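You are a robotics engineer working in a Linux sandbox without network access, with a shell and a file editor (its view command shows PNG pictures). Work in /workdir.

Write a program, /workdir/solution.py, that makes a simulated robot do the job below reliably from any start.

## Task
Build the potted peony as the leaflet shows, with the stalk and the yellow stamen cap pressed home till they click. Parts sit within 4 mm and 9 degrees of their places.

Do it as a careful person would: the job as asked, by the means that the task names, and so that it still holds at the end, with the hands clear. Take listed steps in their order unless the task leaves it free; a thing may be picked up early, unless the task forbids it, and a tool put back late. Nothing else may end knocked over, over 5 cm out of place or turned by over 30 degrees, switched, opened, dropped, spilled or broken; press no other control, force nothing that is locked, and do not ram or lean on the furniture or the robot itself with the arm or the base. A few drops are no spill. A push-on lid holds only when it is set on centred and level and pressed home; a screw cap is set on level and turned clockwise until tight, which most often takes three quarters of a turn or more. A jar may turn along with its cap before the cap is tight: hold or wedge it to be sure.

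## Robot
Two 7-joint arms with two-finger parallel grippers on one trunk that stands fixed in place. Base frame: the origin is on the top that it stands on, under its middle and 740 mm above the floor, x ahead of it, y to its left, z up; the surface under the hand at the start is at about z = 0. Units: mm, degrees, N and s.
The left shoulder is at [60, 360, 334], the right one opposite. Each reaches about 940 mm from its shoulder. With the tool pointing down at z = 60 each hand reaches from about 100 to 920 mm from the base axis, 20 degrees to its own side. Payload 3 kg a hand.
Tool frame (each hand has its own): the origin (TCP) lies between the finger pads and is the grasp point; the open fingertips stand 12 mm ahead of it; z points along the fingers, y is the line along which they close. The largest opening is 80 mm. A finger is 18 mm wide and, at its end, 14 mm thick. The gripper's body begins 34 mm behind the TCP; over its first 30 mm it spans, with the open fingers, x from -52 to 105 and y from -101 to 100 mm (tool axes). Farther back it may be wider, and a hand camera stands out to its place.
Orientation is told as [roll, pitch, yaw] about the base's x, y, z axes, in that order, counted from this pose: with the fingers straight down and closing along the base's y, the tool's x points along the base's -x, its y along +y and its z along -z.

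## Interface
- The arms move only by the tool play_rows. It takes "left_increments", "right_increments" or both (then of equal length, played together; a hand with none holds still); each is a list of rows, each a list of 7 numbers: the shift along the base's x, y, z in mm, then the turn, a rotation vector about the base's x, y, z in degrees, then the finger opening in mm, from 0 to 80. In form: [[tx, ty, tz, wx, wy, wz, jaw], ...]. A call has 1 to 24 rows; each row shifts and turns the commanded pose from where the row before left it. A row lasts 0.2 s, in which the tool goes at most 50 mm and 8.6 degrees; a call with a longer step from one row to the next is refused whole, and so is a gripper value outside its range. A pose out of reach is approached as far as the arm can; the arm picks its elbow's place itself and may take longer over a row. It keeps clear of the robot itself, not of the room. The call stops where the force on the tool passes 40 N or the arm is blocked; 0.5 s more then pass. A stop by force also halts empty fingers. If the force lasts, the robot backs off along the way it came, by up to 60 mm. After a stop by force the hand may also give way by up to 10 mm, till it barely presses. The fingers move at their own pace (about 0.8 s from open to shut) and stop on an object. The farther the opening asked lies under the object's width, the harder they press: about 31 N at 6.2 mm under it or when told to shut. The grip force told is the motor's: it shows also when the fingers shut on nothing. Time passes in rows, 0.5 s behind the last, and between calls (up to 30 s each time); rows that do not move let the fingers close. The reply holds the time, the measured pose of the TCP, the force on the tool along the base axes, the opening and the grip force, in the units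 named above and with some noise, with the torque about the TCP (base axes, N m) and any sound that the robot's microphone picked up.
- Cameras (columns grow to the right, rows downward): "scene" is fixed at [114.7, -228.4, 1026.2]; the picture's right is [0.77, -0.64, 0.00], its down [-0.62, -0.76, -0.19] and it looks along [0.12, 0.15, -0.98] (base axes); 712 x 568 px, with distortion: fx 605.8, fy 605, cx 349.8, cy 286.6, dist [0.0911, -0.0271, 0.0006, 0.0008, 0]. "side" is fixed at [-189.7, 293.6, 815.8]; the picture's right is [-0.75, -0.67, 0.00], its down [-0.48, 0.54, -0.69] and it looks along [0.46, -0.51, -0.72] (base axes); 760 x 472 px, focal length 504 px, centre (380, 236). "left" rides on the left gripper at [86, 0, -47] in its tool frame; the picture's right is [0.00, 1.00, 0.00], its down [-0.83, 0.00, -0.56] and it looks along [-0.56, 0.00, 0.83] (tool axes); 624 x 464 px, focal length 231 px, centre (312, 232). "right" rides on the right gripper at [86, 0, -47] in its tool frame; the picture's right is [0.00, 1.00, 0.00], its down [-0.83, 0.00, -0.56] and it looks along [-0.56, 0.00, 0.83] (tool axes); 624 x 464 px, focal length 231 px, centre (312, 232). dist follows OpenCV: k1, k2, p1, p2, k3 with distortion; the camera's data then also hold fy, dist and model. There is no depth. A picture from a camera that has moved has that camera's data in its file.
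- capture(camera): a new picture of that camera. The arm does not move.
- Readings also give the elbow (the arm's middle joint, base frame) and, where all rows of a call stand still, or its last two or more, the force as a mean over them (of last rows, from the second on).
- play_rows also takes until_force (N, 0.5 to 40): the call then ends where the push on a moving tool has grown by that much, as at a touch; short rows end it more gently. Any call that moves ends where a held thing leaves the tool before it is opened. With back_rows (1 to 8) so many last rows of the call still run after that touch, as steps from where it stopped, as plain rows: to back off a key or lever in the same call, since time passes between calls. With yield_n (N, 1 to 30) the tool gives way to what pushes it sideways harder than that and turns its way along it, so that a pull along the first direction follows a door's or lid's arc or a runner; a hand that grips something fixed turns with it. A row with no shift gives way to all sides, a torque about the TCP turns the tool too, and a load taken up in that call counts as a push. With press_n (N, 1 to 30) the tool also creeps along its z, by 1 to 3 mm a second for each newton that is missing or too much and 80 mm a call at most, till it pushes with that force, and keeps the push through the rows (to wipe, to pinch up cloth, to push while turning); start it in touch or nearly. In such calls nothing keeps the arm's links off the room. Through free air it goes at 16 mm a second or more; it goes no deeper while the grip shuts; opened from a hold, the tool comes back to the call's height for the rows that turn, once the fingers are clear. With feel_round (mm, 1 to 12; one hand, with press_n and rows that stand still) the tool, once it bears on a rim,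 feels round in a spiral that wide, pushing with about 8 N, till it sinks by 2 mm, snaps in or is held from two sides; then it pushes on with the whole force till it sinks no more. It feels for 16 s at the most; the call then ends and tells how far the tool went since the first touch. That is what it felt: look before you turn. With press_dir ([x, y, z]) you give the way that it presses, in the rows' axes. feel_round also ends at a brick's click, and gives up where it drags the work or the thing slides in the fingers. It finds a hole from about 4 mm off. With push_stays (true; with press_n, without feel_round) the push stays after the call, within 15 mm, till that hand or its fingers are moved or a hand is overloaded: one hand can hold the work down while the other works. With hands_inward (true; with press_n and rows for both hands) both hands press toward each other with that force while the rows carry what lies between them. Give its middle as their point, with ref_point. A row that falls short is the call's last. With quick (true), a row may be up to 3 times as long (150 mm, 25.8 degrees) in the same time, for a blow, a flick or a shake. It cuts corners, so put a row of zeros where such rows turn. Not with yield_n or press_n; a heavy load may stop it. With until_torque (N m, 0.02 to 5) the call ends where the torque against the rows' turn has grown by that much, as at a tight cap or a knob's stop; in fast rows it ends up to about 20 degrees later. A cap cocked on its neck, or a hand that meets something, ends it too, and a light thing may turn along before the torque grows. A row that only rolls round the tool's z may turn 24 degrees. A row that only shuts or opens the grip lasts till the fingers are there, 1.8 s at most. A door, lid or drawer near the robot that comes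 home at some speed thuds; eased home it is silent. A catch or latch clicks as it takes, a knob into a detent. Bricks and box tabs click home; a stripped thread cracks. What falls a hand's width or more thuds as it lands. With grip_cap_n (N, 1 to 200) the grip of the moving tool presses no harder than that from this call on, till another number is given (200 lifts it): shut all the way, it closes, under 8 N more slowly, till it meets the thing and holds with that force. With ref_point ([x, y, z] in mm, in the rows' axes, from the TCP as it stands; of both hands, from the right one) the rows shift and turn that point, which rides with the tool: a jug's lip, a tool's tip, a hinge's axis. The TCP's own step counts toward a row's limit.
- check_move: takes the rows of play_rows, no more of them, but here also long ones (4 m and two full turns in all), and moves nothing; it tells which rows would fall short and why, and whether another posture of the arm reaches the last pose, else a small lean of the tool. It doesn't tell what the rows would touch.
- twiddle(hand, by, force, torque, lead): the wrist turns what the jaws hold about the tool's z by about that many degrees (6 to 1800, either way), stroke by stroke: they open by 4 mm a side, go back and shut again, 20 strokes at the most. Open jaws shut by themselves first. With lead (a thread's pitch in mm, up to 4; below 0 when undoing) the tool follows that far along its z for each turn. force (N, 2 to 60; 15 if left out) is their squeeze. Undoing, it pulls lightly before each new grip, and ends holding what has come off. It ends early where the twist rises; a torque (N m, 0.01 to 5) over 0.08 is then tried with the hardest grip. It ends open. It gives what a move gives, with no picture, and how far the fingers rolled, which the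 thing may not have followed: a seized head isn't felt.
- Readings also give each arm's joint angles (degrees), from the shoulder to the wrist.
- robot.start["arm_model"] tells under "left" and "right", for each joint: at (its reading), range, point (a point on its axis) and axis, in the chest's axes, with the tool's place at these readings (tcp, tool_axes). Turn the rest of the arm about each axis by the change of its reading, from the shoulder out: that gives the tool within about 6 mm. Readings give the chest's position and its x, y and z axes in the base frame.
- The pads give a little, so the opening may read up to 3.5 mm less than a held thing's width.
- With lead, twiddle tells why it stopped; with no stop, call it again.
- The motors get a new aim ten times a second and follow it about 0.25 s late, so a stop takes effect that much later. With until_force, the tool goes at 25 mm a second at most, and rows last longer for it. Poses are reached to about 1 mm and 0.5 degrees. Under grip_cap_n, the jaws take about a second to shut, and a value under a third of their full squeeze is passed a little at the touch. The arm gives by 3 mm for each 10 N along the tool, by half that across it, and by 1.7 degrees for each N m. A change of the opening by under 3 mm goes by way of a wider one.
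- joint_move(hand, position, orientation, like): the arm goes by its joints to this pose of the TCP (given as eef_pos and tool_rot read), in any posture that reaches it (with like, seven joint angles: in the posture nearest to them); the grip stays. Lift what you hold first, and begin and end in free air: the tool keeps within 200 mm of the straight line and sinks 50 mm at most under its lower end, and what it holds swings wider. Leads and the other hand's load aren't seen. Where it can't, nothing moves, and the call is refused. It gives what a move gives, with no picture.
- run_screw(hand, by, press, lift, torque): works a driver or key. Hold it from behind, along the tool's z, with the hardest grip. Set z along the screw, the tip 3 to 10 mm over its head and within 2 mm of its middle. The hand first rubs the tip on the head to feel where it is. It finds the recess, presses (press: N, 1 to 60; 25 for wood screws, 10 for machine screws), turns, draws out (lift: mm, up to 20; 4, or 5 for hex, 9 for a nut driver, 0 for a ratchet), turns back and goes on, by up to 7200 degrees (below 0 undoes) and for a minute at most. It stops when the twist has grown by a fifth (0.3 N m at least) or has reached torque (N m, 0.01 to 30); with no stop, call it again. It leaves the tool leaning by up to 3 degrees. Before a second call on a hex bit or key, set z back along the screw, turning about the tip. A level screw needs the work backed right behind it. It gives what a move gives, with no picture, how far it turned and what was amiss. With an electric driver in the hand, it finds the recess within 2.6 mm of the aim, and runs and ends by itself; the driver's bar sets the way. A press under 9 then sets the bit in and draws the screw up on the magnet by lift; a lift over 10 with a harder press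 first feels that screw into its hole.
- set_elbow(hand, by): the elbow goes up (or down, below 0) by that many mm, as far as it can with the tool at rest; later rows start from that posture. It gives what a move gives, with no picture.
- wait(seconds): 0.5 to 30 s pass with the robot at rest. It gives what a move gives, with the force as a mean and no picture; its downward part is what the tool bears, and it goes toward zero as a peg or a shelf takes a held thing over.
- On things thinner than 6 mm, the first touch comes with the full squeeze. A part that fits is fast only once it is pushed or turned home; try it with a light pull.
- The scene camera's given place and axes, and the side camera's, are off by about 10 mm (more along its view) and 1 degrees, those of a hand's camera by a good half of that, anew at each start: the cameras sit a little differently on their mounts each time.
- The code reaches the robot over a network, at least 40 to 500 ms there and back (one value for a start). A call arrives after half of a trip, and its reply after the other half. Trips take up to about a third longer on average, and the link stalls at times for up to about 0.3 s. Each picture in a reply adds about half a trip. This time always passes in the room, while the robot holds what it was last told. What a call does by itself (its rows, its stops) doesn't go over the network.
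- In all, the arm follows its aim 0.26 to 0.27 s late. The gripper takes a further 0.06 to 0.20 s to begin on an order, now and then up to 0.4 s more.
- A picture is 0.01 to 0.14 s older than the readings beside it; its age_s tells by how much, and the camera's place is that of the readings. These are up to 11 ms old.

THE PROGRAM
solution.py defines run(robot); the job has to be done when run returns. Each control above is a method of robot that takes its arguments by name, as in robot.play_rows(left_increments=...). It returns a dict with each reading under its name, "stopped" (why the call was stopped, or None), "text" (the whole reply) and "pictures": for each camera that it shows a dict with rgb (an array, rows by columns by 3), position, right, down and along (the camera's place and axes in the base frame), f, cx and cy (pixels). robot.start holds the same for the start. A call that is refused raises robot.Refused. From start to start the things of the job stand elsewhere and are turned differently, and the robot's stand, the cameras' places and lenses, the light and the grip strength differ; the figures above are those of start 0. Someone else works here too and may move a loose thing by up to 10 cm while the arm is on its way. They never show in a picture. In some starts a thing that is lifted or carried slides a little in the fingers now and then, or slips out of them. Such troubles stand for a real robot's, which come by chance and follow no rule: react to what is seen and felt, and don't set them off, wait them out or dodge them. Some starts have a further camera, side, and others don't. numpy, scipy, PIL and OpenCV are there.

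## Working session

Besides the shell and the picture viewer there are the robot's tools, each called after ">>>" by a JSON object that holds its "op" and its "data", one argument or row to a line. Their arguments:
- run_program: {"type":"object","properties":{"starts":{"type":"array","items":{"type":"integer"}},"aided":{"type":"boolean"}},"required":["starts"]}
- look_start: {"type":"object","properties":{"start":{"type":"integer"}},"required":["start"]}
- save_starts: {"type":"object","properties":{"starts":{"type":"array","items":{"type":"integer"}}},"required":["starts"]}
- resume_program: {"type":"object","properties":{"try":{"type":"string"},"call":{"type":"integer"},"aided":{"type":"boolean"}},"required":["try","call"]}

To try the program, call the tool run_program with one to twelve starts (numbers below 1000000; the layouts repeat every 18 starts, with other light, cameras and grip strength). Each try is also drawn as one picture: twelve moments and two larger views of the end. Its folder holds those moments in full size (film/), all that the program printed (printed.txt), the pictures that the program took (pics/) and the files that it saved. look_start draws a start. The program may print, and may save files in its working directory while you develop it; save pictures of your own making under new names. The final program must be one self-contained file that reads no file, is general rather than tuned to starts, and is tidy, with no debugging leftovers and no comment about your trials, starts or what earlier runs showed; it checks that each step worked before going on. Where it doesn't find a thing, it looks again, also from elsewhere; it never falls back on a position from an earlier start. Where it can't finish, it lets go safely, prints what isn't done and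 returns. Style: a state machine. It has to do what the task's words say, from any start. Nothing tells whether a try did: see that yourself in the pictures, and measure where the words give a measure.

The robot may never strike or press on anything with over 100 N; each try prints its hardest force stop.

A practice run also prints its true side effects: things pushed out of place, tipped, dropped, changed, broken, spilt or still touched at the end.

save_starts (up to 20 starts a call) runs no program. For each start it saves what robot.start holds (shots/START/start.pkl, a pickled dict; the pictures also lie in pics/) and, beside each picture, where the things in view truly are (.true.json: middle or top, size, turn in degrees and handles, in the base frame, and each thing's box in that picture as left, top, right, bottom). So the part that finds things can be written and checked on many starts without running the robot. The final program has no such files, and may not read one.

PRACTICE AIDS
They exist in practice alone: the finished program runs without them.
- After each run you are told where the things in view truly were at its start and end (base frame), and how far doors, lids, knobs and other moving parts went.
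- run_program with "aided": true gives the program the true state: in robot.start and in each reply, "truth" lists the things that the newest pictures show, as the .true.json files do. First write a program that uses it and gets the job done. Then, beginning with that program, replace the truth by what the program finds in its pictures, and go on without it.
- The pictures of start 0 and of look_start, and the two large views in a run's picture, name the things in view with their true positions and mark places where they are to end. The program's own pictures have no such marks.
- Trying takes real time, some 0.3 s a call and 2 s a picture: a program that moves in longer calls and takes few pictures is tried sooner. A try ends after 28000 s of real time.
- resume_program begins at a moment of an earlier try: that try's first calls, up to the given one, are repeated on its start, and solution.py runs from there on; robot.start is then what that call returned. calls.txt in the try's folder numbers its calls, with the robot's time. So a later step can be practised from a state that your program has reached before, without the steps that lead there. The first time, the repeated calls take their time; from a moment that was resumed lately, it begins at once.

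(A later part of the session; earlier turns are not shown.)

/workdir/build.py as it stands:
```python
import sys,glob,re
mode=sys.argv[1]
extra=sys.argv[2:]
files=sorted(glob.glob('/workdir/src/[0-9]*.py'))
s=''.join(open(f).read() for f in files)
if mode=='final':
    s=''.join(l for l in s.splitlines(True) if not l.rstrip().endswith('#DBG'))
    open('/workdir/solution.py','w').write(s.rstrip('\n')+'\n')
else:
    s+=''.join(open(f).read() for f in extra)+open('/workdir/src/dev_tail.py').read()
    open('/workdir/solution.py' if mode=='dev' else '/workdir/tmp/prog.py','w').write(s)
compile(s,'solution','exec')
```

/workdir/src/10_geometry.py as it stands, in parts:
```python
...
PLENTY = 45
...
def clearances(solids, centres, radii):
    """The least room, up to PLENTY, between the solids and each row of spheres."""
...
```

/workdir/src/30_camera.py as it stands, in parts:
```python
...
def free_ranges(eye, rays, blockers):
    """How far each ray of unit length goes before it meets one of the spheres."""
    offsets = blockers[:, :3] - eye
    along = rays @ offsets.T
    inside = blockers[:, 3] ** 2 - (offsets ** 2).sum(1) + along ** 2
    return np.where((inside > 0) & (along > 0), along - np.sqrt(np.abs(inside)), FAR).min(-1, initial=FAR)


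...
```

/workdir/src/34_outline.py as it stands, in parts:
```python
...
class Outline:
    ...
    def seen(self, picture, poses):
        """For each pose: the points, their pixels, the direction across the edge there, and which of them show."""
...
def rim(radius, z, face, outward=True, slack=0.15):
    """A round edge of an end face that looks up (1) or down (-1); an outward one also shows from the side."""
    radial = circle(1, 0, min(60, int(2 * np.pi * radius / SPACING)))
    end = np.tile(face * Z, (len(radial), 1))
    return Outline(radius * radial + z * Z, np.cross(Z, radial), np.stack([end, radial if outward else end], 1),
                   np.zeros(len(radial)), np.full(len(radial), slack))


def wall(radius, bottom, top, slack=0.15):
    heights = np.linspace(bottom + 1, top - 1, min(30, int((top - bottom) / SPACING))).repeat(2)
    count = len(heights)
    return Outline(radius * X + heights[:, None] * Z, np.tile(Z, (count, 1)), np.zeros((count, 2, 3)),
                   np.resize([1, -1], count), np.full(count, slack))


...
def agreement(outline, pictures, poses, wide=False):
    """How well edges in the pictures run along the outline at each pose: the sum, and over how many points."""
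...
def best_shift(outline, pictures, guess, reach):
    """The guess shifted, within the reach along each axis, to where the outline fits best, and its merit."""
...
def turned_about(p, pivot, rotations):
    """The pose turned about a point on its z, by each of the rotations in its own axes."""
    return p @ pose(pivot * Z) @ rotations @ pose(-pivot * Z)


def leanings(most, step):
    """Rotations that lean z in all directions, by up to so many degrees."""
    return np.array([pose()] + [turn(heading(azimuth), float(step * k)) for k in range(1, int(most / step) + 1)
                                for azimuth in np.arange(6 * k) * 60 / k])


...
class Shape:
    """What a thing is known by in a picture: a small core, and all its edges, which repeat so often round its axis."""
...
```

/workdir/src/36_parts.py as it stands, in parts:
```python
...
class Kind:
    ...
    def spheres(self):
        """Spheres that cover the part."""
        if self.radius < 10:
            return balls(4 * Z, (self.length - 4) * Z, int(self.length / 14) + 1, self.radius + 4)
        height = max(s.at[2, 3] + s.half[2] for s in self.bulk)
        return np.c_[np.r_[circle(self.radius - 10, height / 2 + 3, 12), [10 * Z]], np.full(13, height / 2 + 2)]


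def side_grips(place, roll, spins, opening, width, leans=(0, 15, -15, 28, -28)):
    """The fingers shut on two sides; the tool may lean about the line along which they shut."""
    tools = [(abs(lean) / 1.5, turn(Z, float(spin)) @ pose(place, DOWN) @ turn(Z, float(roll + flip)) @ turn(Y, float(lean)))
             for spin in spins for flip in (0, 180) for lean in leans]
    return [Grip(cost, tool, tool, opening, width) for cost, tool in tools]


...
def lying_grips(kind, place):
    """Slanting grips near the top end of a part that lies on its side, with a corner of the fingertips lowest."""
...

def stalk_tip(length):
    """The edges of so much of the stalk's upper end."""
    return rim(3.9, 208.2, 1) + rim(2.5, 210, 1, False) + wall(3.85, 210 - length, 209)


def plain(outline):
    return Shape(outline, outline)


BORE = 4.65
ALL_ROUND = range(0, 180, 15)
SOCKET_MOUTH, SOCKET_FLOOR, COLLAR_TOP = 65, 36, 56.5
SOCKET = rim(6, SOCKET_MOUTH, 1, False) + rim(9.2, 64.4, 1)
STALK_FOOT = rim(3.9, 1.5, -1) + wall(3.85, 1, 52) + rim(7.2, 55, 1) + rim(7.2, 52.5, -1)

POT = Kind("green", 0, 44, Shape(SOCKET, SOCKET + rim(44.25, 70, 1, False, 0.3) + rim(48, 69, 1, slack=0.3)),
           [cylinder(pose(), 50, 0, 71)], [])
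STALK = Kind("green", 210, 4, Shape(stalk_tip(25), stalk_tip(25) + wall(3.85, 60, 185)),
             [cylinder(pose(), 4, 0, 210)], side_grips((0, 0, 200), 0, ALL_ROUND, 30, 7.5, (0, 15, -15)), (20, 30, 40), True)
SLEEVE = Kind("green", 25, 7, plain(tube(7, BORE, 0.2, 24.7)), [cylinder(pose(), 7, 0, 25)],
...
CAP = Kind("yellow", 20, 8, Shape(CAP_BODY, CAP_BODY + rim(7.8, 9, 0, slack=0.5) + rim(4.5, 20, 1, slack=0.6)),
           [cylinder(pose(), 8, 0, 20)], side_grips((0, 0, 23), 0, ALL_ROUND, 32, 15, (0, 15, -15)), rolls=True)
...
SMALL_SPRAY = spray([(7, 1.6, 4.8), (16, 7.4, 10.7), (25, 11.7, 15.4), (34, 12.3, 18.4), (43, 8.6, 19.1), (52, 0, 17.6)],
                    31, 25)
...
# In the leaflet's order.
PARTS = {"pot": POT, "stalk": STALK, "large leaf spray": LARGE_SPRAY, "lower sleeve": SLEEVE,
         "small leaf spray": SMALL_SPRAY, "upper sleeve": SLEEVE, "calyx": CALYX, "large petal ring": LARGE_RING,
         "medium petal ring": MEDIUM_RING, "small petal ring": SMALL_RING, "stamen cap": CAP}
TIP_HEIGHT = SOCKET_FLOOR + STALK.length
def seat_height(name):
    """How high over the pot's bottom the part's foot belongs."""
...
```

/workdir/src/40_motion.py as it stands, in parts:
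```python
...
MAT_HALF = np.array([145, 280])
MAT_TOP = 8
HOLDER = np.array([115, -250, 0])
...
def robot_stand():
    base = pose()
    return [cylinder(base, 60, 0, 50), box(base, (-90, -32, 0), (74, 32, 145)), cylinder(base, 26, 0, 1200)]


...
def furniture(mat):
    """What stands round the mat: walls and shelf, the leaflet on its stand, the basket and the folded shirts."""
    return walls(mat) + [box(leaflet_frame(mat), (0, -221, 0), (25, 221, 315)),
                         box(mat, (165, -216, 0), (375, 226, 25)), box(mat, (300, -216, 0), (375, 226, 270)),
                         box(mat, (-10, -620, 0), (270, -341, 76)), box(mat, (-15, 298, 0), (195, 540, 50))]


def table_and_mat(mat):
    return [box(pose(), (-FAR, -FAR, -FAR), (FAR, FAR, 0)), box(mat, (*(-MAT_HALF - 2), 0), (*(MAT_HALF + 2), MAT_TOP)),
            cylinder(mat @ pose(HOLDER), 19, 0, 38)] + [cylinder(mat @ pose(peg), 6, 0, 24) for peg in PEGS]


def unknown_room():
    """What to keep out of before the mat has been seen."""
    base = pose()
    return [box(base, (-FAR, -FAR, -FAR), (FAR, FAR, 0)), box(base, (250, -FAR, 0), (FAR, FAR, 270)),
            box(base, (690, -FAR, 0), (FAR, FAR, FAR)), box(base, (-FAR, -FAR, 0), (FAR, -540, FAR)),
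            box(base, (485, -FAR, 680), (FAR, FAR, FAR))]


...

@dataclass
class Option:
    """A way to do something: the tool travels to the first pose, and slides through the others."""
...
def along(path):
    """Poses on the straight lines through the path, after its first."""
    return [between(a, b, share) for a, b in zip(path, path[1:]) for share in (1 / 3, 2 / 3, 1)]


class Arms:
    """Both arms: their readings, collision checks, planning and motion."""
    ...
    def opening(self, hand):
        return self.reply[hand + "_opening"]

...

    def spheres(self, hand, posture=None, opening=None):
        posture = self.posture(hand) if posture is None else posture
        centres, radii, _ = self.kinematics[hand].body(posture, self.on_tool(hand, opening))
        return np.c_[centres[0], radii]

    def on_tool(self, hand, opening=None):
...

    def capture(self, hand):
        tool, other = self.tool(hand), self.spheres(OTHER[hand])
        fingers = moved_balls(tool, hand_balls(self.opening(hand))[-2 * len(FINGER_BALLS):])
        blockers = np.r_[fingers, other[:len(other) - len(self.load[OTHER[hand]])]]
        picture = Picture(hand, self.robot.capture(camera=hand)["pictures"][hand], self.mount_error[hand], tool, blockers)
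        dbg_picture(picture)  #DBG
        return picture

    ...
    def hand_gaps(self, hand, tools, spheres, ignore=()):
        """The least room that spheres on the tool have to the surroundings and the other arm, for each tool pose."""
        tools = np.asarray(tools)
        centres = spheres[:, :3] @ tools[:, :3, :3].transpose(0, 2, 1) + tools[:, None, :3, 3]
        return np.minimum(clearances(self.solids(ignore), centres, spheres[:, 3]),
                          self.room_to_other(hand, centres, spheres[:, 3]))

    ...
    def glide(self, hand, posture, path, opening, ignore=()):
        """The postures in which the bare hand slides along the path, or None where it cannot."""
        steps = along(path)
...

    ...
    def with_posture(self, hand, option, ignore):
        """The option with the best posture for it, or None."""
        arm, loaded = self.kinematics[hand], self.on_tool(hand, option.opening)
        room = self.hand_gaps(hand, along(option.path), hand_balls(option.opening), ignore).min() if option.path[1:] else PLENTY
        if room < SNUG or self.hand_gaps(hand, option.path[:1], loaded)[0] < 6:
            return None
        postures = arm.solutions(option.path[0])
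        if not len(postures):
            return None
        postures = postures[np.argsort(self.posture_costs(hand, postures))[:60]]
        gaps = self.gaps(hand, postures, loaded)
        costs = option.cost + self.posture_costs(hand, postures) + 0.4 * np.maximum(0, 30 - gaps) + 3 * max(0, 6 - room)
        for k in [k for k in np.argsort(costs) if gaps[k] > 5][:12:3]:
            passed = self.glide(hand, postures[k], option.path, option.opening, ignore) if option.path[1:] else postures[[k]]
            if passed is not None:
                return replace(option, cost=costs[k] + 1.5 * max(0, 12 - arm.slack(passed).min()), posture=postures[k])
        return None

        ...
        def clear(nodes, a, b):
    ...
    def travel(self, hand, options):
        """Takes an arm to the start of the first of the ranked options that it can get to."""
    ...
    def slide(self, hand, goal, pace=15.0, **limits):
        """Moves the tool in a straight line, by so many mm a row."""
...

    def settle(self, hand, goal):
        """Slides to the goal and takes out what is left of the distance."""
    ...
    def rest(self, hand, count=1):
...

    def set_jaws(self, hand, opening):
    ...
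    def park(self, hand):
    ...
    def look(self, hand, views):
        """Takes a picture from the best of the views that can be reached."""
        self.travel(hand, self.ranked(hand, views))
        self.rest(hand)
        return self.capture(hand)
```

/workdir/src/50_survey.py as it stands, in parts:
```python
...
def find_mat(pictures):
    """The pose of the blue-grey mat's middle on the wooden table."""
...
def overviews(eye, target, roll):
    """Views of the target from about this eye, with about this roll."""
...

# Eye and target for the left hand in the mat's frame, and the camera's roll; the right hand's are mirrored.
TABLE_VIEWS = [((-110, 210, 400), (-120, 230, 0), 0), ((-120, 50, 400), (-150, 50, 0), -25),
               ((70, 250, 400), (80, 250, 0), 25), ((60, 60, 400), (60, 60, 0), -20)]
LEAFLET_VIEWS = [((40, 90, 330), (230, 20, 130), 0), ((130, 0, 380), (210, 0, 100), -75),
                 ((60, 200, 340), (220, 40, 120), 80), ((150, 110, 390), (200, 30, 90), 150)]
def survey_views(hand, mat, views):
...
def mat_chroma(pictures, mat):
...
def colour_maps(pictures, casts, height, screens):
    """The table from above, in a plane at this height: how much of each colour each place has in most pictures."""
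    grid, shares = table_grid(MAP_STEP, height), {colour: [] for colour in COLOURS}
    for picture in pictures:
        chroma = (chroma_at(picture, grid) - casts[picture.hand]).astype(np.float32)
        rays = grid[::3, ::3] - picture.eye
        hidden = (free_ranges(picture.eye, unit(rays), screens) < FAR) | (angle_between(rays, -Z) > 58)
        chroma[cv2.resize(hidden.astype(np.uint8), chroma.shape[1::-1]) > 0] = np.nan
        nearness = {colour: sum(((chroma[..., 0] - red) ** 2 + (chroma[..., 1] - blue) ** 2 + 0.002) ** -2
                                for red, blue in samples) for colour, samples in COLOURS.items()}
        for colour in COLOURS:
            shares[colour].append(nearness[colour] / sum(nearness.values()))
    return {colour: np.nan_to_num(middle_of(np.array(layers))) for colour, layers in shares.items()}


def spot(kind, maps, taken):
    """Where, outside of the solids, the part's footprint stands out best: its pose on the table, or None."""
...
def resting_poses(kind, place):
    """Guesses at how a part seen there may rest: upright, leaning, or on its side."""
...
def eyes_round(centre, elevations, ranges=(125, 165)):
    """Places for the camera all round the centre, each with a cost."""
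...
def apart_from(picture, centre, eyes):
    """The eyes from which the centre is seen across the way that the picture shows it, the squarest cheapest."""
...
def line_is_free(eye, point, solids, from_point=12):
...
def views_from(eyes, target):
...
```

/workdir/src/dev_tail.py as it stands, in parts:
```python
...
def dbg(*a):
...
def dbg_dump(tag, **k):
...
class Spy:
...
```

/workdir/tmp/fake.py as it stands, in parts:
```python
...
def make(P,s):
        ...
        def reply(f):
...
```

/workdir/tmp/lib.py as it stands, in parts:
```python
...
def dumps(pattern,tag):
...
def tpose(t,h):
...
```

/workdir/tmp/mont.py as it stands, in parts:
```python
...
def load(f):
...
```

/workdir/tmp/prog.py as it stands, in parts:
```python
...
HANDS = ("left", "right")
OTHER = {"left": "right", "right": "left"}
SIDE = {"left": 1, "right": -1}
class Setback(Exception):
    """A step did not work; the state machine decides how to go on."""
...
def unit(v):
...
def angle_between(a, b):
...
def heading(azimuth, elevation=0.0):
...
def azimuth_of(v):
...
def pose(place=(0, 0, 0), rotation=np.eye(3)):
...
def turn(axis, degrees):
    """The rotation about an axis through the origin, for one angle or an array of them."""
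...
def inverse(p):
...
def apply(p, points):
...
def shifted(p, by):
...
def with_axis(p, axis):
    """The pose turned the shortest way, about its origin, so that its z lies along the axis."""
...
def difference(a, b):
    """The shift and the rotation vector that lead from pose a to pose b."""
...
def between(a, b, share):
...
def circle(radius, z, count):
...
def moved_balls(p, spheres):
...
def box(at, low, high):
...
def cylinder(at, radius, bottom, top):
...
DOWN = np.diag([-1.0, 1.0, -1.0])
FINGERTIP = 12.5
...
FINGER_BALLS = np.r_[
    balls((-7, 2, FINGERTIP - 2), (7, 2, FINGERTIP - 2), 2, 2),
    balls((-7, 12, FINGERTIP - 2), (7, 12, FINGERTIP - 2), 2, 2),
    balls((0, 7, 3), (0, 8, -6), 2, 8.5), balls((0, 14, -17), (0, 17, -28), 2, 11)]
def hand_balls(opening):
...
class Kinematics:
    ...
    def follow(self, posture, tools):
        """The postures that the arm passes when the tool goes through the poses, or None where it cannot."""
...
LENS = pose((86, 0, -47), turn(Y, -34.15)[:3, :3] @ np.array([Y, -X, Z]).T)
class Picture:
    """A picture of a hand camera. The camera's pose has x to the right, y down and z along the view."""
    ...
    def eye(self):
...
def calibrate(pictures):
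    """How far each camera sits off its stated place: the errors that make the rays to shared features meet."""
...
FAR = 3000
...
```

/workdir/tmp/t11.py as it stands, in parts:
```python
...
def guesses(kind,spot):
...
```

```bash
cd /workdir; python3 - <<'E'
s=open('/workdir/src/50_survey.py').read()
s=s.replace("hidden = (free_ranges(picture.eye, unit(rays), screens) < FAR) | (angle_between(rays, -Z) > 58)","hidden = free_ranges(picture.eye, unit(rays), screens) < np.linalg.norm(rays, axis=-1)\n        hidden |= angle_between(rays, -Z) > 58")
open('/workdir/src/50_survey.py','w').write(s)
s=open('/workdir/src/36_parts.py').read()
a=s.index('        height = max(s.at'); b=s.index('def side_grips')
s=s[:a]+'''        height = max(s.at[2, 3] + s.half[2] for s in self.bulk)
        size = min(height / 2 + 1, 18)
        levels = np.linspace(height - size + 3, size, int(height / size / 1.5) or 1)
        return np.concatenate([np.c_[np.r_[circle(self.radius + 5 - size, z, 12), [z * Z]], np.full(13, size)] for z in levels])


'''+s[b:]
open('/workdir/src/36_parts.py','w').write(s)
E
cat > src/60_builder.py <<'E'
# ---------------------------------------------------------------------------------------------------- the job

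HOVER = 62
APPROACH = 50
LIFT = 58
DEPTHS = (35, 25, 18, 13, 9.5, 7, 5)
TOUCH = 3.0
PRESS = 14.0
TRIES = 8


def mouth_height(kind):
    """How high over the pot's bottom the part's foot meets what it goes into or onto."""
    return SOCKET_MOUTH if kind is STALK else TIP_HEIGHT


def threading_path(name, frame, held, depth):
    """Tool poses: over the plant, with the part threaded so deep, and drawn back from there."""
    mouth = mouth_height(PARTS[name])
    over, threaded = [frame @ pose((mouth + height) * Z) @ held for height in (HOVER, -depth)]
    return [over, threaded, threaded @ pose(-APPROACH * Z)]


def threading_depths(name):
    room = mouth_height(PARTS[name]) - seat_height(name)
    return [room] if name == "stalk" else [depth for depth in DEPTHS if depth <= room]


def share_in_sight(eye, points, blockers):
    rays = points - eye
    return np.mean(free_ranges(eye, unit(rays), blockers) > np.linalg.norm(rays, axis=1))


class Builder:
    """The state machine: each state is a method that returns the next one, or raises a Setback."""

    def __init__(self, robot):
        self.arms = Arms(robot)
        self.todo = list(PARTS)
        self.mat = None
        self.casts = {}
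        self.places = {}
        self.hand = HANDS[0]
        self.hand_swapped = False
        self.grip = None
        self.pick_path = None
        self.way_out = None
        self.released = False
        self.clicked = False
        self.setbacks = 0

    def run(self):
        state = self.get_bearings
        while state:
            try:
                dbg_state(self, state)  #DBG
                state = state()
            except Setback as setback:
                print(f"{self.todo[0] if self.todo else 'At the end'}: {setback}")
                state = self.recover

    # what is known

    @property
    def name(self):
        return self.todo[0]

    @property
    def kind(self):
        return PARTS[self.name]

    @property
    def plant(self):
        return self.places["pot"]

    @property
    def built(self):
        return [name for name in PARTS if name not in self.todo]

    def remember(self, name, place, slop=0.0):
        self.places[name], self.arms.things[name] = place, PARTS[name].solids(place, slop)

    def forget(self, name):
        self.places.pop(name, None)
        self.arms.things.pop(name, None)

    def move_plant(self, plant):
        change = plant @ inverse(self.plant)
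        for name in self.built:
            self.remember(name, change @ self.places[name])

    def take_stock(self, pictures, names):
        """Finds these loose parts anew in the pictures, the large ones first; the part in work is a twin's last."""
        for name in names:
            self.forget(name)
        maps = {}
        for name in sorted(names, key=lambda n: (n != "pot", -PARTS[n].radius, n == self.name)):
            kind = PARTS[name]
            if kind is STALK:
                self.remember(name, self.mat @ pose(HOLDER + MAT_TOP * Z), 12)
                continue
            height = 68 if kind is POT else 28 if kind.colour in ("pale", "pink") else 18
            if height not in maps:
                screens = [moved_balls(self.places[n], PARTS[n].spheres()) for n in {"pot", *self.built} if n in self.places]
                maps[height] = colour_maps(pictures, self.casts, height, np.concatenate([np.zeros((0, 4))] + screens))
            taken = furniture(self.mat) + robot_stand() + [cylinder(self.mat @ pose(HOLDER), 28, 0, 100)]
            place = spot(kind, maps[height], taken + [s for n, p in self.places.items() for s in PARTS[n].solids(p, 8)])
            if place is not None:
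                self.remember(name, place, 7)

    def holds_part(self):
        return self.grip is not None and abs(self.arms.opening(self.hand) - self.grip.width) < 3.5 + 0.15 * self.grip.width

    def check_hold(self):
        if not self.holds_part():
            raise Setback(f"it is not in the fingers, which read {self.arms.opening(self.hand)} mm")

    def let_go(self):
        self.arms.set_jaws(self.hand, self.grip.opening)
        self.arms.load[self.hand], self.grip = np.zeros((0, 4)), None

    def take_way_out(self):
        way_out, self.way_out = self.way_out, None
        if way_out is not None and self.arms.slide(self.hand, way_out):
            raise Setback("the hand was stopped as it drew back")

    # looking

    def look_round(self, hands, views):
        pictures = []
        for hand in hands:
            self.arms.park(OTHER[hand])
            for options in survey_views(hand, self.mat, views):
                ranked = self.arms.ranked(hand, options)
                if ranked:
                    pictures.append(self.arms.look(hand, ranked))
        return pictures

    def look_twice(self, hand, centre, eyes, target):
        """Two pictures of the target, from eyes that lie well apart as seen from the centre."""
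        first = self.arms.look(hand, self.arms.ranked(hand, views_from(eyes, target)))
        return [first, self.arms.look(hand, self.arms.ranked(hand, views_from(apart_from(first, centre, eyes), target)))]

    def look_closely(self, hand, centre, elevations, ignore):
        solids = self.arms.solids(ignore)
        eyes = [(cost, eye) for cost, eye in eyes_round(centre, elevations) if line_is_free(eye, centre, solids)]
        return self.look_twice(hand, centre, eyes, centre)

    # states

    def get_bearings(self):
        """Finds the mat, calibrates the hand cameras on the table and the leaflet, and takes stock of the parts."""
        arms = self.arms
        arms.room = unknown_room()
        pictures = [arms.look(hand, arms.ranked(hand, first_views(hand))) for hand in HANDS]
        self.mat = find_mat(pictures)
        arms.room = table_and_mat(self.mat) + furniture(self.mat) + unseen_parts(self.mat)
        pictures += self.look_round(HANDS, TABLE_VIEWS + LEAFLET_VIEWS)
        arms.mount_error = calibrate(pictures)
        for picture in pictures:
            picture.camera = picture.tool @ LENS @ arms.mount_error[picture.hand]
        self.mat = find_mat(pictures)
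        arms.room = table_and_mat(self.mat) + furniture(self.mat)
        self.casts = {hand: mat_chroma([p for p in pictures if p.hand == hand], self.mat) for hand in HANDS}
        dbg_dump("survey", pictures=pictures, mat=self.mat)  #DBG
        self.take_stock(pictures, self.todo)
        return self.find

    def survey(self):
        """Looks over the whole table again for the parts that are still loose."""
        hands = [OTHER[self.hand]] if self.grip else HANDS
        pictures = self.look_round(hands, TABLE_VIEWS)
        dbg_dump("resurvey", pictures=pictures, mat=self.mat)  #DBG
        self.take_stock(pictures, [n for n in self.todo if n != self.name or not self.grip])
        if self.name in self.places:
            self.released = False
            return self.find
        if self.released:
            return self.check
        raise Setback("it is nowhere to be seen")

    def find(self):
        """Measures from close by how the next part lies."""
        if self.name not in self.places:
            return self.survey
        place = self.places[self.name]
        self.hand = HANDS[(place[1, 3] < 0) != self.hand_swapped]
        self.arms.park(OTHER[self.hand])
        core_height = self.kind.shape.core.points[0, 2]
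        centre = place[:3, 3] * [1, 1, 0] + (core_height + MAT_TOP / 2) * Z
        pictures = self.look_closely(self.hand, centre, (52, 63), [self.name])
        found = self.kind.shape.fit(pictures, resting_poses(self.kind, place), (15, 15, 9))
        dbg_dump("find", pictures=pictures, name=self.name, guess=place, found=found)  #DBG
        if found is None:
            self.take_stock(pictures, [self.name])
            raise Setback("it is not where it was seen")
        self.remember(self.name, found)
        return self.next_part if self.kind is POT else self.pick

    def pick(self):
        """Takes the part with a grip in which it can also be threaded."""
        arms, hand, kind, place = self.arms, self.hand, self.kind, self.places[self.name]
        lying = angle_between(place[:3, 2], Z) > 60
        lift = LIFT * (place[:3, 2] if kind is STALK and not lying else Z)
        options = []
        for grip in lying_grips(kind, place) if lying else kind.grips:
            tool = place @ grip.taken
            options.append(Option(grip.cost + angle_between(tool[:3, 2], -Z) / 4,
                                  [tool @ pose(-APPROACH * Z), tool, shifted(tool, lift)], grip.opening, grip))
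        ranked = arms.ranked(hand, options, [self.name])
        ranked = list(itertools.islice((o for o in ranked if self.threadings(o.detail, enough=1)), 3))
        if not ranked:
            self.hand_swapped = not self.hand_swapped
            raise Setback(f"the {hand} hand has no grip for it")
        arms.set_jaws(hand, max(option.opening for option in ranked))
        option = arms.travel(hand, ranked)
        arms.set_jaws(hand, option.opening)
        arms.rest(hand)
        if not kind.shape.still_at(arms.capture(hand), place):
            raise Setback("it has moved")
        self.way_out, taken, lifted = self.pick_path = option.path
        arms.settle(hand, between(self.way_out, taken, 0.45))
        stopped = arms.slide(hand, taken, 5, until_force=TOUCH)
        if np.linalg.norm(difference(arms.tool(hand), taken)[0]) > 3:
            raise Setback(f"the fingers did not get round it: {stopped}")
        self.grip, self.way_out = option.detail, lifted
        arms.set_jaws(hand, 0)
        arms.rest(hand)
        dbg("  shut", arms.opening(hand), self.grip.width, difference(taken, arms.tool(hand))[0], angle_between(taken[:3, 2], -Z))  #DBG
        self.check_hold()
        self.forget(self.name)
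        arms.load[hand] = moved_balls(inverse(self.grip.held), kind.spheres())
        self.take_way_out()
        self.check_hold()
        return self.carry

    def spins(self):
        """How the part may be turned on the plant: the small spray's leaves go between those of the large one."""
        if self.kind is not SMALL_SPRAY:
            return np.arange(0, 360, 15.0)
        return azimuth_of((inverse(self.plant) @ self.places["large leaf spray"])[:3, 0]) + np.array([60, 180, 300])

    def threadings(self, grip, enough=10):
        """Ways to thread the part that leave it in sight from the other hand's side."""
        kind, azimuths = self.kind, np.arange(0, 360, 15)
        core, hand = self.held_shape().core.points, moved_balls(grip.held, hand_balls(grip.width))
        eyes = core.mean(0) + 125 * heading(azimuths, kind.sight[1])
        sight = np.array([share_in_sight(eye, core, hand) for eye in eyes]) * ((cdist(eyes, hand[:, :3]) - hand[:, 3]).min(1) > 45)
        options = []
        for spin in self.spins():
            frame = self.plant @ turn(Z, spin)
            facing = np.maximum(0, heading(azimuths + azimuth_of(frame[:3, 0])) @ (-SIDE[self.hand] * Y)) ** 2
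            for k, depth in enumerate(threading_depths(self.name)):
                options.append(Option(8 * k - 40 * facing @ sight / facing.sum(),
                                      threading_path(self.name, frame, grip.held, depth), grip.opening))
        return self.arms.ranked(self.hand, options, enough=enough)

    def held_shape(self):
        return STALK_FOOT if self.kind is STALK else self.kind.shape

    def guide_shape(self):
        """What the part is aimed at, in the plant's frame: the pot's socket, or the free end of the stalk."""
        if self.kind is STALK:
            return POT.shape
        return stalk_tip(TIP_HEIGHT, TIP_HEIGHT - seat_height(self.name))

    def carry(self):
        """Brings the part over the plant."""
        arms = self.arms
        arms.park(OTHER[self.hand])
        option = arms.travel(self.hand, self.threadings(self.grip))
        arms.rest(self.hand)
        self.check_hold()
        arms.claim(self.hand, option.path)
        return self.aim

    def aim(self):
        """The other hand measures the held part and what it is to meet, in the same two pictures."""
        arms, kind, shape = self.arms, self.kind, self.held_shape()
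        part = arms.tool(self.hand) @ inverse(self.grip.held)
        core, mouth = apply(part, shape.core.points), apply(self.plant, mouth_height(kind) * Z)
        holder, body = arms.spheres(self.hand, loaded=False), kind.solids(part, 2)
        eyes = [(cost + 40 * (1 - share), eye) for cost, eye in eyes_round(core[0] * Z + part[:3, 3] * [1, 1, 0], kind.sight)
                if (share := share_in_sight(eye, core, holder)) > 0.35
                and line_is_free(eye, mouth, body) and share_in_sight(eye, mouth[None], holder)]
        pictures = self.look_twice(OTHER[self.hand], core[0], eyes, (core[0] + mouth) / 2)
        self.check_hold()
        plant = self.guide_shape().fit(pictures, [self.plant], (15, 15, 3), 15 if kind is STALK else 0.3)
        found = shape.fit(pictures, turned_about(part, shape.core.points[0, 2], leanings(20, 10)), (12, 12, 12))
        dbg_aim(self, pictures, part, found, plant)  #DBG
        if plant is None:
            raise Setback("the plant is not where it was seen")
        self.move_plant(plant)
        if found is None:
            raise Setback("it is not to be made out in the hand")
        self.grip = replace(self.grip, held=inverse(found) @ arms.tool(self.hand))
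        arms.load[self.hand] = moved_balls(inverse(self.grip.held), kind.spheres())
        return self.thread

    def thread(self):
        """Lines the part up, and lowers it gently as far as the hand has room."""
        arms, hand, held = self.arms, self.hand, self.grip.held
        arms.claim(hand, None)
        level = with_axis(arms.tool(hand) @ inverse(held), self.plant[:3, 2])
        spin = azimuth_of((inverse(self.plant) @ level)[:3, 0])
        if self.kind is SMALL_SPRAY:
            spin = min(self.spins(), key=lambda s: angle_between(heading(s), heading(spin)))
        frame = self.plant @ turn(Z, spin)
        for depth in threading_depths(self.name):
            over, threaded, drawn_back = path = threading_path(self.name, frame, held, depth)
            if arms.glide(hand, arms.posture(hand), [arms.tool(hand)] + path, self.grip.opening) is not None:
                break
        else:
            raise Setback("the hand has no room to thread it")
        arms.slide(hand, over)
        self.way_out = over
        arms.settle(hand, between(over, threaded, (HOVER - 6) / (HOVER + depth)))
        self.check_hold()
        home = mouth_height(self.kind) - seat_height(self.name)
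        goal = shifted(threaded, -2 * frame[:3, 2]) if depth == home else threaded
        arms.sounds.clear()
        stopped = arms.slide(hand, goal, 4, until_force=TOUCH)
        reached = depth - difference(threaded, arms.tool(hand))[0] @ frame[:3, 2]
        dbg("  threaded", depth, reached, arms.reply[hand + "_force"], arms.opening(hand))  #DBG
        if self.kind in (STALK, CAP) and stopped and reached > 2.5 and not arms.heard_click():
            arms.slide(hand, goal, 2, until_force=PRESS)
        elif reached < min(depth, 10) - 2:
            raise Setback("it did not go on")
        self.check_hold()
        self.clicked = arms.heard_click()
        if self.kind is STALK and not self.clicked:
            raise Setback("it did not click")
        self.way_out = drawn_back
        self.remember(self.name, frame @ pose(seat_height(self.name) * Z))
        return self.shift_pot if self.kind is STALK and self.better_stands() else self.release

    def better_stands(self):
        """Level places with room all round for the pot, the best first; none if it stands well enough."""
        def badness(places):
            beyond = (np.abs(apply(inverse(self.mat), places))[:, :2] - MAT_HALF).max(1)
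            fixed = clearances(self.arms.room[2:] + robot_stand(), places[:, None] + 20 * Z, 20.0)
            crowding = sum(np.maximum(0, 95 + PARTS[n].radius / 2 - np.hypot(*(places - p[:3, 3])[:, :2].T)) ** 2
                           for n, p in self.places.items() if n not in ("pot", "stalk"))
            return np.linalg.norm(places - here, axis=1) / 5 + crowding / 40 + FAR * ((np.abs(beyond) < 42) | (fixed < 38))

        here = self.plant[:3, 3] * [1, 1, 0]
        if angle_between(self.plant[:3, 2], Z) < 2.5:
            return []
        places = here + np.stack(np.meshgrid(*[np.arange(-120, 121, 8)] * 2, [0]), -1).reshape(-1, 3)
        on_mat = (np.abs(apply(inverse(self.mat), places))[:, :2] < MAT_HALF).all(1)
        return list((places + MAT_TOP * on_mat[:, None] * Z)[np.argsort(badness(places))[:20]])

    def shift_pot(self):
        """Lifts the pot by its stalk and sets it down level."""
        arms, hand = self.arms, self.hand
        arms.park(OTHER[hand])
        held = inverse(self.plant) @ arms.tool(hand)
        for stand in self.better_stands():
            level = with_axis(pose(stand, self.plant[:3, :3]), Z)
            path = [p @ held for p in (self.plant, shifted(self.plant, 45 * Z), shifted(level, 45 * Z), level)]
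            if arms.glide(hand, arms.posture(hand), path, self.grip.opening, ["pot", "stalk"]) is not None:
                break
        else:
            return self.release
        for tool in path[1], path[2], shifted(path[3], 8 * Z):
            arms.slide(hand, tool, 8)
            dbg("  pot carried", arms.reply[hand + "_force"], arms.opening(hand))  #DBG
        arms.slide(hand, shifted(path[3], -6 * Z), 2, until_force=2 * TOUCH)
        self.remember("stalk", level @ inverse(self.plant) @ self.places["stalk"])
        self.move_plant(level)
        self.way_out = arms.tool(hand) @ pose(-APPROACH * Z)
        return self.release

    def release(self):
        self.released = True
        self.let_go()
        self.arms.rest(self.hand)
        self.take_way_out()
        self.clicked = self.clicked or self.arms.heard_click()
        return self.press_cap if self.kind is CAP and not self.clicked else self.check

    def press_cap(self):
        """Pushes the cap home with the shut fingers."""
        arms, hand = self.arms, self.hand
        top = seat_height(self.name) + CAP.length + FINGERTIP
        paths = [[self.plant @ turn(Z, spin) @ pose((top + height) * Z, DOWN) for height in (APPROACH, -3)]
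                 for spin in np.arange(0, 360, 30.0)]
        arms.park(OTHER[hand])
        arms.set_jaws(hand, 0)
        self.way_out, pressed = arms.travel(hand, arms.ranked(hand, [Option(0, p, 0) for p in paths], ["stalk", self.name])).path
        arms.settle(hand, between(self.way_out, pressed, 0.6))
        arms.slide(hand, pressed, 2, until_force=PRESS)
        dbg("  pressed", difference(pressed, arms.tool(hand))[0], arms.reply[hand + "_force"])  #DBG
        self.clicked = arms.heard_click()
        self.take_way_out()
        if not self.clicked:
            raise Setback("it did not click")
        return self.check

    def check(self):
        """Makes sure that the part sits in its place on the plant."""
        self.arms.park(self.hand)
        seat = self.plant @ pose(seat_height(self.name) * Z)
        shape = self.kind.shape
        centre = apply(seat, shape.core.points[0] * Z)
        pictures = self.look_closely(OTHER[self.hand], centre, self.kind.sight, [self.name, "stalk"])
        found = shape.fit(pictures, [seat], (12, 12, 4) if self.kind is STALK else (4, 4, 5))
        dbg_dump("check", pictures=pictures, name=self.name, guess=seat, found=found)  #DBG
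        if found is not None and self.kind is STALK:
            self.move_plant(found @ pose(-SOCKET_FLOOR * Z))
            seat = found
        if found is not None: dbg("  seat", apply(inverse(seat), found[:3, 3]), angle_between(found[:3, 2], seat[:3, 2]), azimuth_of(found[:3, 0]))  #DBG
        if found is None or np.linalg.norm(found[:3, 3] - seat[:3, 3]) > 4 or angle_between(found[:3, 2], seat[:3, 2]) > 9:
            raise Setback("it is not seen in its place")
        self.remember(self.name, found)
        return self.next_part

    def next_part(self):
        self.todo.pop(0)
        self.hand_swapped = self.released = self.clicked = False
        self.setbacks = self.arms.whim = 0
        return self.find if self.todo else self.finish

    def recover(self):
        """Gets the hand clear and takes the step up again, with a growing liking for other ways to do it."""
        self.setbacks += 1
        self.arms.whim = 6.0 * self.setbacks
        self.arms.claim(self.hand, None)
        if self.setbacks > TRIES + 3:
            print("Not done:", ", ".join(self.todo) or "drawing the hands back")
            return None
        if self.grip and not self.holds_part():
            self.let_go()
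        self.take_way_out()
        if self.setbacks > TRIES or not self.todo:
            return self.finish
        if not self.casts:
            return self.get_bearings
        if self.released:
            if self.setbacks % 3:
                return self.press_cap if self.kind is CAP and not self.clicked else self.check
            return self.survey
        return self.carry if self.grip else self.find

    def finish(self):
        """Puts back what is still held, and draws both hands away."""
        arms, hand = self.arms, self.hand
        if self.grip:
            approach, taken, lifted = self.pick_path
            arms.travel(hand, arms.ranked(hand, [Option(0, [lifted], self.grip.width)]))
            arms.slide(hand, taken, 4, until_force=TOUCH)
            self.let_go()
            arms.slide(hand, approach)
        for hand in HANDS:
            arms.park(hand)
        print("Not done: " + ", ".join(self.todo) if self.todo else "The peony is built.")
        return None


def run(robot):
    Builder(robot).run()
E
python3 - <<'E'
s=open('/workdir/src/40_motion.py').read()
s=s.replace('''    def spheres(self, hand, posture=None, opening=None):
        posture = self.posture(hand) if posture is None else posture
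        centres, radii, _ = self.kinematics[hand].body(posture, self.on_tool(hand, opening))
        return np.c_[centres[0], radii]
''','''    def heard_click(self):
        return any("snap" in sound or "click" in sound for sound in self.sounds)

    def spheres(self, hand, loaded=True):
        on_tool = self.on_tool(hand) if loaded else hand_balls(self.opening(hand))
        centres, radii, _ = self.kinematics[hand].body(self.posture(hand), on_tool)
        return np.c_[centres[0], radii]

    def claim(self, hand, path):
        """Keeps the other arm out of the room that this one will need along the path; None gives the room back."""
        passed = self.kinematics[hand].follow(self.posture(hand), along(path)) if path else None
        self.claimed[hand] = np.zeros((0, 4))
        if passed is not None:
            centres, radii, _ = self.kinematics[hand].body(passed[1::2], self.on_tool(hand))
            self.claimed[hand] = np.concatenate([np.c_[c, radii] for c in centres])
''')
a=s.index('    def capture(self, hand):'); b=s.index('        picture = Picture(')
s=s[:a]+'''    def capture(self, hand):
        tool = self.tool(hand)
        fingers = moved_balls(tool, hand_balls(self.opening(hand))[-2 * len(FINGER_BALLS):])
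        blockers = np.r_[fingers, self.spheres(OTHER[hand], loaded=False)]
'''+s[b:]
s=s.replace('''        """Takes a picture from the best of the views that can be reached."""
        self.travel(hand, self.ranked(hand, views))''','''        """Takes a picture from the first of the ranked views that the arm can get to."""
        self.travel(hand, views)''')
s=s.replace('''def unknown_room():''','''def unseen_parts(mat):
    """What to keep out of before the parts have been found."""
    return [box(mat, (-400, -500, 0), (300, 500, 100)), cylinder(mat @ pose(HOLDER), 40, 0, 235)]


def unknown_room():''')
s=s.replace("        room = self.hand_gaps(hand, along(option.path), hand_balls(option.opening), ignore).min() if option.path[1:] else PLENTY\n","        steps = along(option.path)\n        room = self.hand_gaps(hand, steps, hand_balls(option.opening), ignore).min() if steps else PLENTY\n").replace("if option.path[1:] else postures[[k]]","if steps else postures[[k]]")
open('/workdir/src/40_motion.py','w').write(s)

s=open('/workdir/src/50_survey.py').read()
s=s.replace('''# Eye and target for''','''def first_views(hand):
    return overviews(np.array([400, 230 * SIDE[hand], 440]), np.array([310, 80 * SIDE[hand], 0]), 0)


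# Eye and target for''')
open('/workdir/src/50_survey.py','w').write(s)

s=open('/workdir/src/34_outline.py').read()
s=s.rstrip('\n')+'''

    def still_at(self, picture, place):
        """Whether the picture gives no cause to doubt that the thing is at this place."""
        nearest = best_shift(self.whole, [picture], place, (2, 2, 0))[1]
        total, count = agreement(self.whole, [picture], nearest[None])
        dbg("  still at", total / np.maximum(count, 1), count, nearest[:3, 3] - place[:3, 3])  #DBG
        return count[0] < 25 or total[0] > 0.3 * count[0]


'''
s=s.replace("@dataclass\nclass Shape","@dataclass(eq=False)\nclass Shape")
open('/workdir/src/34_outline.py','w').write(s)

s=open('/workdir/src/36_parts.py').read()
s=s.replace("@dataclass\nclass Kind","@dataclass(eq=False)\nclass Kind")
s=s.replace('''def stalk_tip(length):
    """The edges of so much of the stalk's upper end."""
    return rim(3.9, 208.2, 1) + rim(2.5, 210, 1, False) + wall(3.85, 210 - length, 209)


def plain(outline):
    return Shape(outline, outline)
''','''def plain(outline):
    return Shape(outline, outline)


def stalk_tip(top, bare):
    """The stalk's upper end at this height, with so much of it bare."""
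    core = rim(3.9, top - 1.8, 1) + rim(2.5, top, 1, False) + wall(3.85, top - min(bare, 25), top - 1)
    return Shape(core, core + wall(3.85, top - bare, top - 25)) if bare > 35 else plain(core)
''')
s=s.replace("STALK_FOOT = rim(3.9, 1.5, -1) + wall(3.85, 1, 52) + rim(7.2, 55, 1) + rim(7.2, 52.5, -1)","FOOT = rim(3.9, 1.5, -1) + wall(3.85, 1, 30)\nSTALK_FOOT = Shape(FOOT, FOOT + wall(3.85, 30, 50) + rim(7.2, 55, 1, slack=0.5) + wall(3.85, 62, 150))")
s=s.replace("Shape(stalk_tip(25), stalk_tip(25) + wall(3.85, 60, 185)),\n             ","stalk_tip(210, 150), ")
open('/workdir/src/36_parts.py','w').write(s)
E
cat >> src/dev_tail.py <<'E'


TRUE_NAMES = {"pot": "weighted pot", "stalk": "flower stalk", "lower sleeve": "stem sleeve", "upper sleeve": "stem sleeve"}


def dbg_state(b, state):
    dbg(state.__name__, b.todo[:1], b.hand, "cpu %.0f" % time.process_time())


def dbg_aim(b, pictures, part, found, plant):
    dbg_dump("aim", pictures=pictures, name=b.name, guess=part, found=found, plant=plant, plant_guess=b.plant, tool=b.arms.tool(b.hand))
    dbg("  eyes", [(round(azimuth_of(p.eye - part[:3, 3])), round(np.linalg.norm(p.eye - part[:3, 3]))) for p in pictures])
    if found is not None:
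        h = inverse(found) @ b.arms.tool(b.hand); g = b.grip.held
        dbg("  in hand", inverse(b.arms.tool(b.hand))[:3, :3] @ (found[:3, 3] - part[:3, 3]), "tilt", angle_between(found[:3, 2], part[:3, 2]),
            "tcp r,h", np.hypot(*h[:2, 3]), h[2, 3], "lean", angle_between(h[:3, 2], -Z), "was", angle_between(g[:3, 2], -Z))
    if plant is not None:
        dbg("  plant", apply(plant, 246 * Z) - apply(b.plant, 246 * Z), apply(plant, 246 * Z))
E
cat > tmp/fake2.py <<'E'
"""planning test: kinematic robot, vision replaced by the truth"""
import sys,pickle,time,numpy as np,glob,json
sys.path.insert(0,'/workdir/tmp')
from fake import make
P={}; exec(open('/workdir/tmp/prog.py').read(),P); globals().update({k:v for k,v in P.items() if not k.startswith('__')})
def truth(s):
    tr=[]
    for g in sorted(glob.glob(f'/workdir/shots/{s}/pics/*.true.json')):
        t=json.load(open(g))
        for x in (t if isinstance(t,list) else t['things']):
            if not any(y['name']==x['name'] and y['centre']==x['centre'] for y in tr): tr.append(x)
    return tr
def go(s,verbose):
    f=make(P,s); tr=truth(s); st=[t for t in tr if t['name']=='peony board'][0]['centre']; mat=pose((st[0],st[1],0))
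    T={}
    for n,k in PARTS.items():
        c=[t for t in tr if t['name']==TRUE_NAMES.get(n,n)]
        if not c: print('missing',n); t=dict(centre=[st[0],st[1]-200 if 'upper' in n else st[1]+150,0],yaw=0,tilt=0,foot_top_z=[8,0],name=n)
        else: t=c[-1 if 'upper' in n else 0]
        if 'upper' in n and len(c)<2: print('one sleeve')
        p=np.array(t['centre'],float)
        if 'spray' in n: p-=heading(t['yaw'])*(17 if 'large' in n else 12)
        if t['tilt']<5: T[n]=pose((*p[:2],t['foot_top_z'][0]))@turn(Z,float(t['yaw']))
        else:
            q=apply(inverse(mat),p)[:2]; e=np.abs(q)-MAT_HALF; ax=e.argmax(); out=np.eye(3)[ax]*np.sign(q[ax])
            R=turn(np.cross(Z,out),float(t['tilt']))@turn(Z,float(t['yaw'])); h={'pot':33}.get(n,k.length/2 if k.rolls else 7 if n=='calyx' else 10 if 'spray' in n else 14)
            if t['tilt']>80: p[2]=k.radius
            T[n]=pose(p)@R@pose(-h*Z)
    P['find_mat']=lambda p:mat; P['calibrate']=lambda p:dict.fromkeys(HANDS,np.eye(4)); P['mat_chroma']=lambda p,m:0
    P['_state']['robot']=spy=Spy(f,save=False); b=Builder(spy); log=[]
    if not verbose: P['dbg']=lambda *a:log.append(a)
    def stock(pictures,names):
        for n in names: b.remember(n,T[n],7)
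    b.take_stock=stock
    def fit(self,pictures,guesses,reach,firm=15):
        if sys._getframe(1).f_code.co_name=='find': return T[b.name]
        vis=[self.core.seen(p,guesses[0][None])[3].mean().round(2).item() for p in pictures]
        if min(vis)<.3: print('   low vis',b.name,sys._getframe(1).f_code.co_name,vis)
        return guesses[0]
    Shape.fit=fit; Shape.still_at=lambda *a:True
    b.holds_part=lambda:b.grip is not None; b.arms.heard_click=lambda:True
    op=b.arms.opening; b.arms.opening=lambda h:b.grip.width if b.grip and h==b.hand and b.arms.jaws[h]==0 else op(h)
    t=time.process_time(); print('== start',s,'pot',T['pot'][:2,3]); b.run(); print('   calls',spy.calls,'cpu %.0f'%(time.process_time()-t),'noroute',sum(a[0]=='no route' for a in log),'depths',[round(a[1]) for a in log if a[0]=='  threaded'],'lean',[round(a[4]) for a in log if a[0]=='  shut'],flush=True)
for s in sys.argv[2:]: go(int(s),sys.argv[1]=='v')
E
python3 build.py lib && timeout 550 python3 tmp/fake2.py q 17 2>&1 | tail -40
```

```text
== start 17 pot [345.   0.]
Traceback (most recent call last):
  File "/workdir/tmp/fake2.py", line 44, in <module>
    for s in sys.argv[2:]: go(int(s),sys.argv[1]=='v')
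                           ~~^^^^^^^^^^^^^^^^^^^^^^^^^
  File "/workdir/tmp/fake2.py", line 43, in go
    t=time.process_time(); print('== start',s,'pot',T['pot'][:2,3]); b.run(); print('   calls',spy.calls,'cpu %.0f'%(time.process_time()-t),'noroute',sum(a[0]=='no route' for a in log),'depths',[round(a[1]) for a in log if a[0]=='  threaded'],'lean',[round(a[4]) for a in log if a[0]=='  shut'],flush=True)
                                                                     ~~~~~^^
  File "<string>", line 1271, in run
  File "<string>", line 1401, in find
TypeError: tuple indices must be integers or slices, not numpy.bool
```

```bash
cd /workdir; sed -i 's/HANDS\[(place\[1, 3\] < 0) != self.hand_swapped\]/HANDS[bool(place[1, 3] < 0) != self.hand_swapped]/' src/60_builder.py; export OMP_NUM_THREADS=1 OPENBLAS_NUM_THREADS=1; python3 build.py lib && (timeout 550 python3 tmp/fake2.py q 17 > tmp/f1.txt 2>&1 & timeout 550 python3 tmp/fake2.py q 0 > tmp/f2.txt 2>&1; wait); tail -n 30 tmp/f1.txt tmp/f2.txt
```

```text
==> tmp/f1.txt <==
== start 17 pot [345.   0.]
lower sleeve: the left hand has no grip for it
The peony is built.
   calls 498 cpu 107 noroute 5 depths [29, 35, 35, 35, 35, 35, 35, 25, 18, 7] lean [0, 0, 28, 28, 0, 15, 31, 26, 0, 0]

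==> tmp/f2.txt <==
== start 0 pot [ 264. -161.]
fake: rows fell short
stamen cap: the left hand has no grip for it
stamen cap: the right hand has no grip for it
stamen cap: the left hand has no grip for it
stamen cap: the right hand has no grip for it
stamen cap: the left hand has no grip for it
stamen cap: the right hand has no grip for it
stamen cap: the left hand has no grip for it
stamen cap: the right hand has no grip for it
stamen cap: the left hand has no grip for it
Not done: stamen cap
   calls 533 cpu 143 noroute 10 depths [29, 35, 25, 35, 35, 35, 35, 25, 18] lean [0, 0, 28, 0, 25, 0, 31, 26, 15]
```

```bash
cd /workdir; export OMP_NUM_THREADS=1 OPENBLAS_NUM_THREADS=1; cat > tmp/t13.py <<'E'
exec(open('/workdir/tmp/lib.py').read())
dbg=lambda *a:log.append(a)
for sv in dumps(sys.argv[1],'survey'):
    t0=time.time(); ps=sv['pictures']; log=[]
    b=Builder(type('R',(),{'start':pickle.load(open('/workdir/shots/0/start.pkl','rb'))}))
    b.mat=mat=sv['mat']; b.casts={h:mat_chroma([p for p in ps if p.hand==h],mat) for h in HANDS}
    b.take_stock(ps,b.todo); out=[]
    for n in PARTS:
        if n not in b.places: out.append('MISSING '+n); continue
        P=b.places[n]
        t=min([t for t in ps[0].truth+ps[1].truth+sv['truth'] if t['name']==TRUE_NAMES.get(n,n)],key=lambda t:np.linalg.norm(tpose(t,0)[:2,3]-P[:2,3]))
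        out.append('%d'%np.linalg.norm(P[:2,3]-tpose(t,0)[:2,3]))
    print(sv['run'],*out,[round(float(a[3]),2) for a in log],'%.0f s'%(time.time()-t0))
E
python3 tmp/t13.py '011*'; python3 build.py dev; cp tmp/prog.py tmp/prog_bg.py
(nohup python3 tmp/fake2.py q 1 2 3 4 5 6 7 8 > tmp/f1.txt 2>&1 &) ; (nohup python3 tmp/fake2.py q 9 10 11 12 13 14 15 16 > tmp/f2.txt 2>&1 &)
```

```text
011_start0 3 1 1 5 2 1 1 1 2 3 5 [0.87, 0.9, 0.89, 0.92, 0.87, 0.89, 0.92, 0.7, 0.97, 0.95] 10 s
011_start1 2 1 1 1 1 0 2 1 2 2 1 [0.89, 0.92, 0.89, 0.9, 0.91, 0.86, 0.49, 0.99, 0.98, 0.96] 10 s
011_start12 3 2 1 0 2 1 3 1 3 3 2 [0.87, 0.92, 0.82, 0.87, 0.92, 0.61, 0.89, 0.99, 0.98, 0.86] 11 s
```

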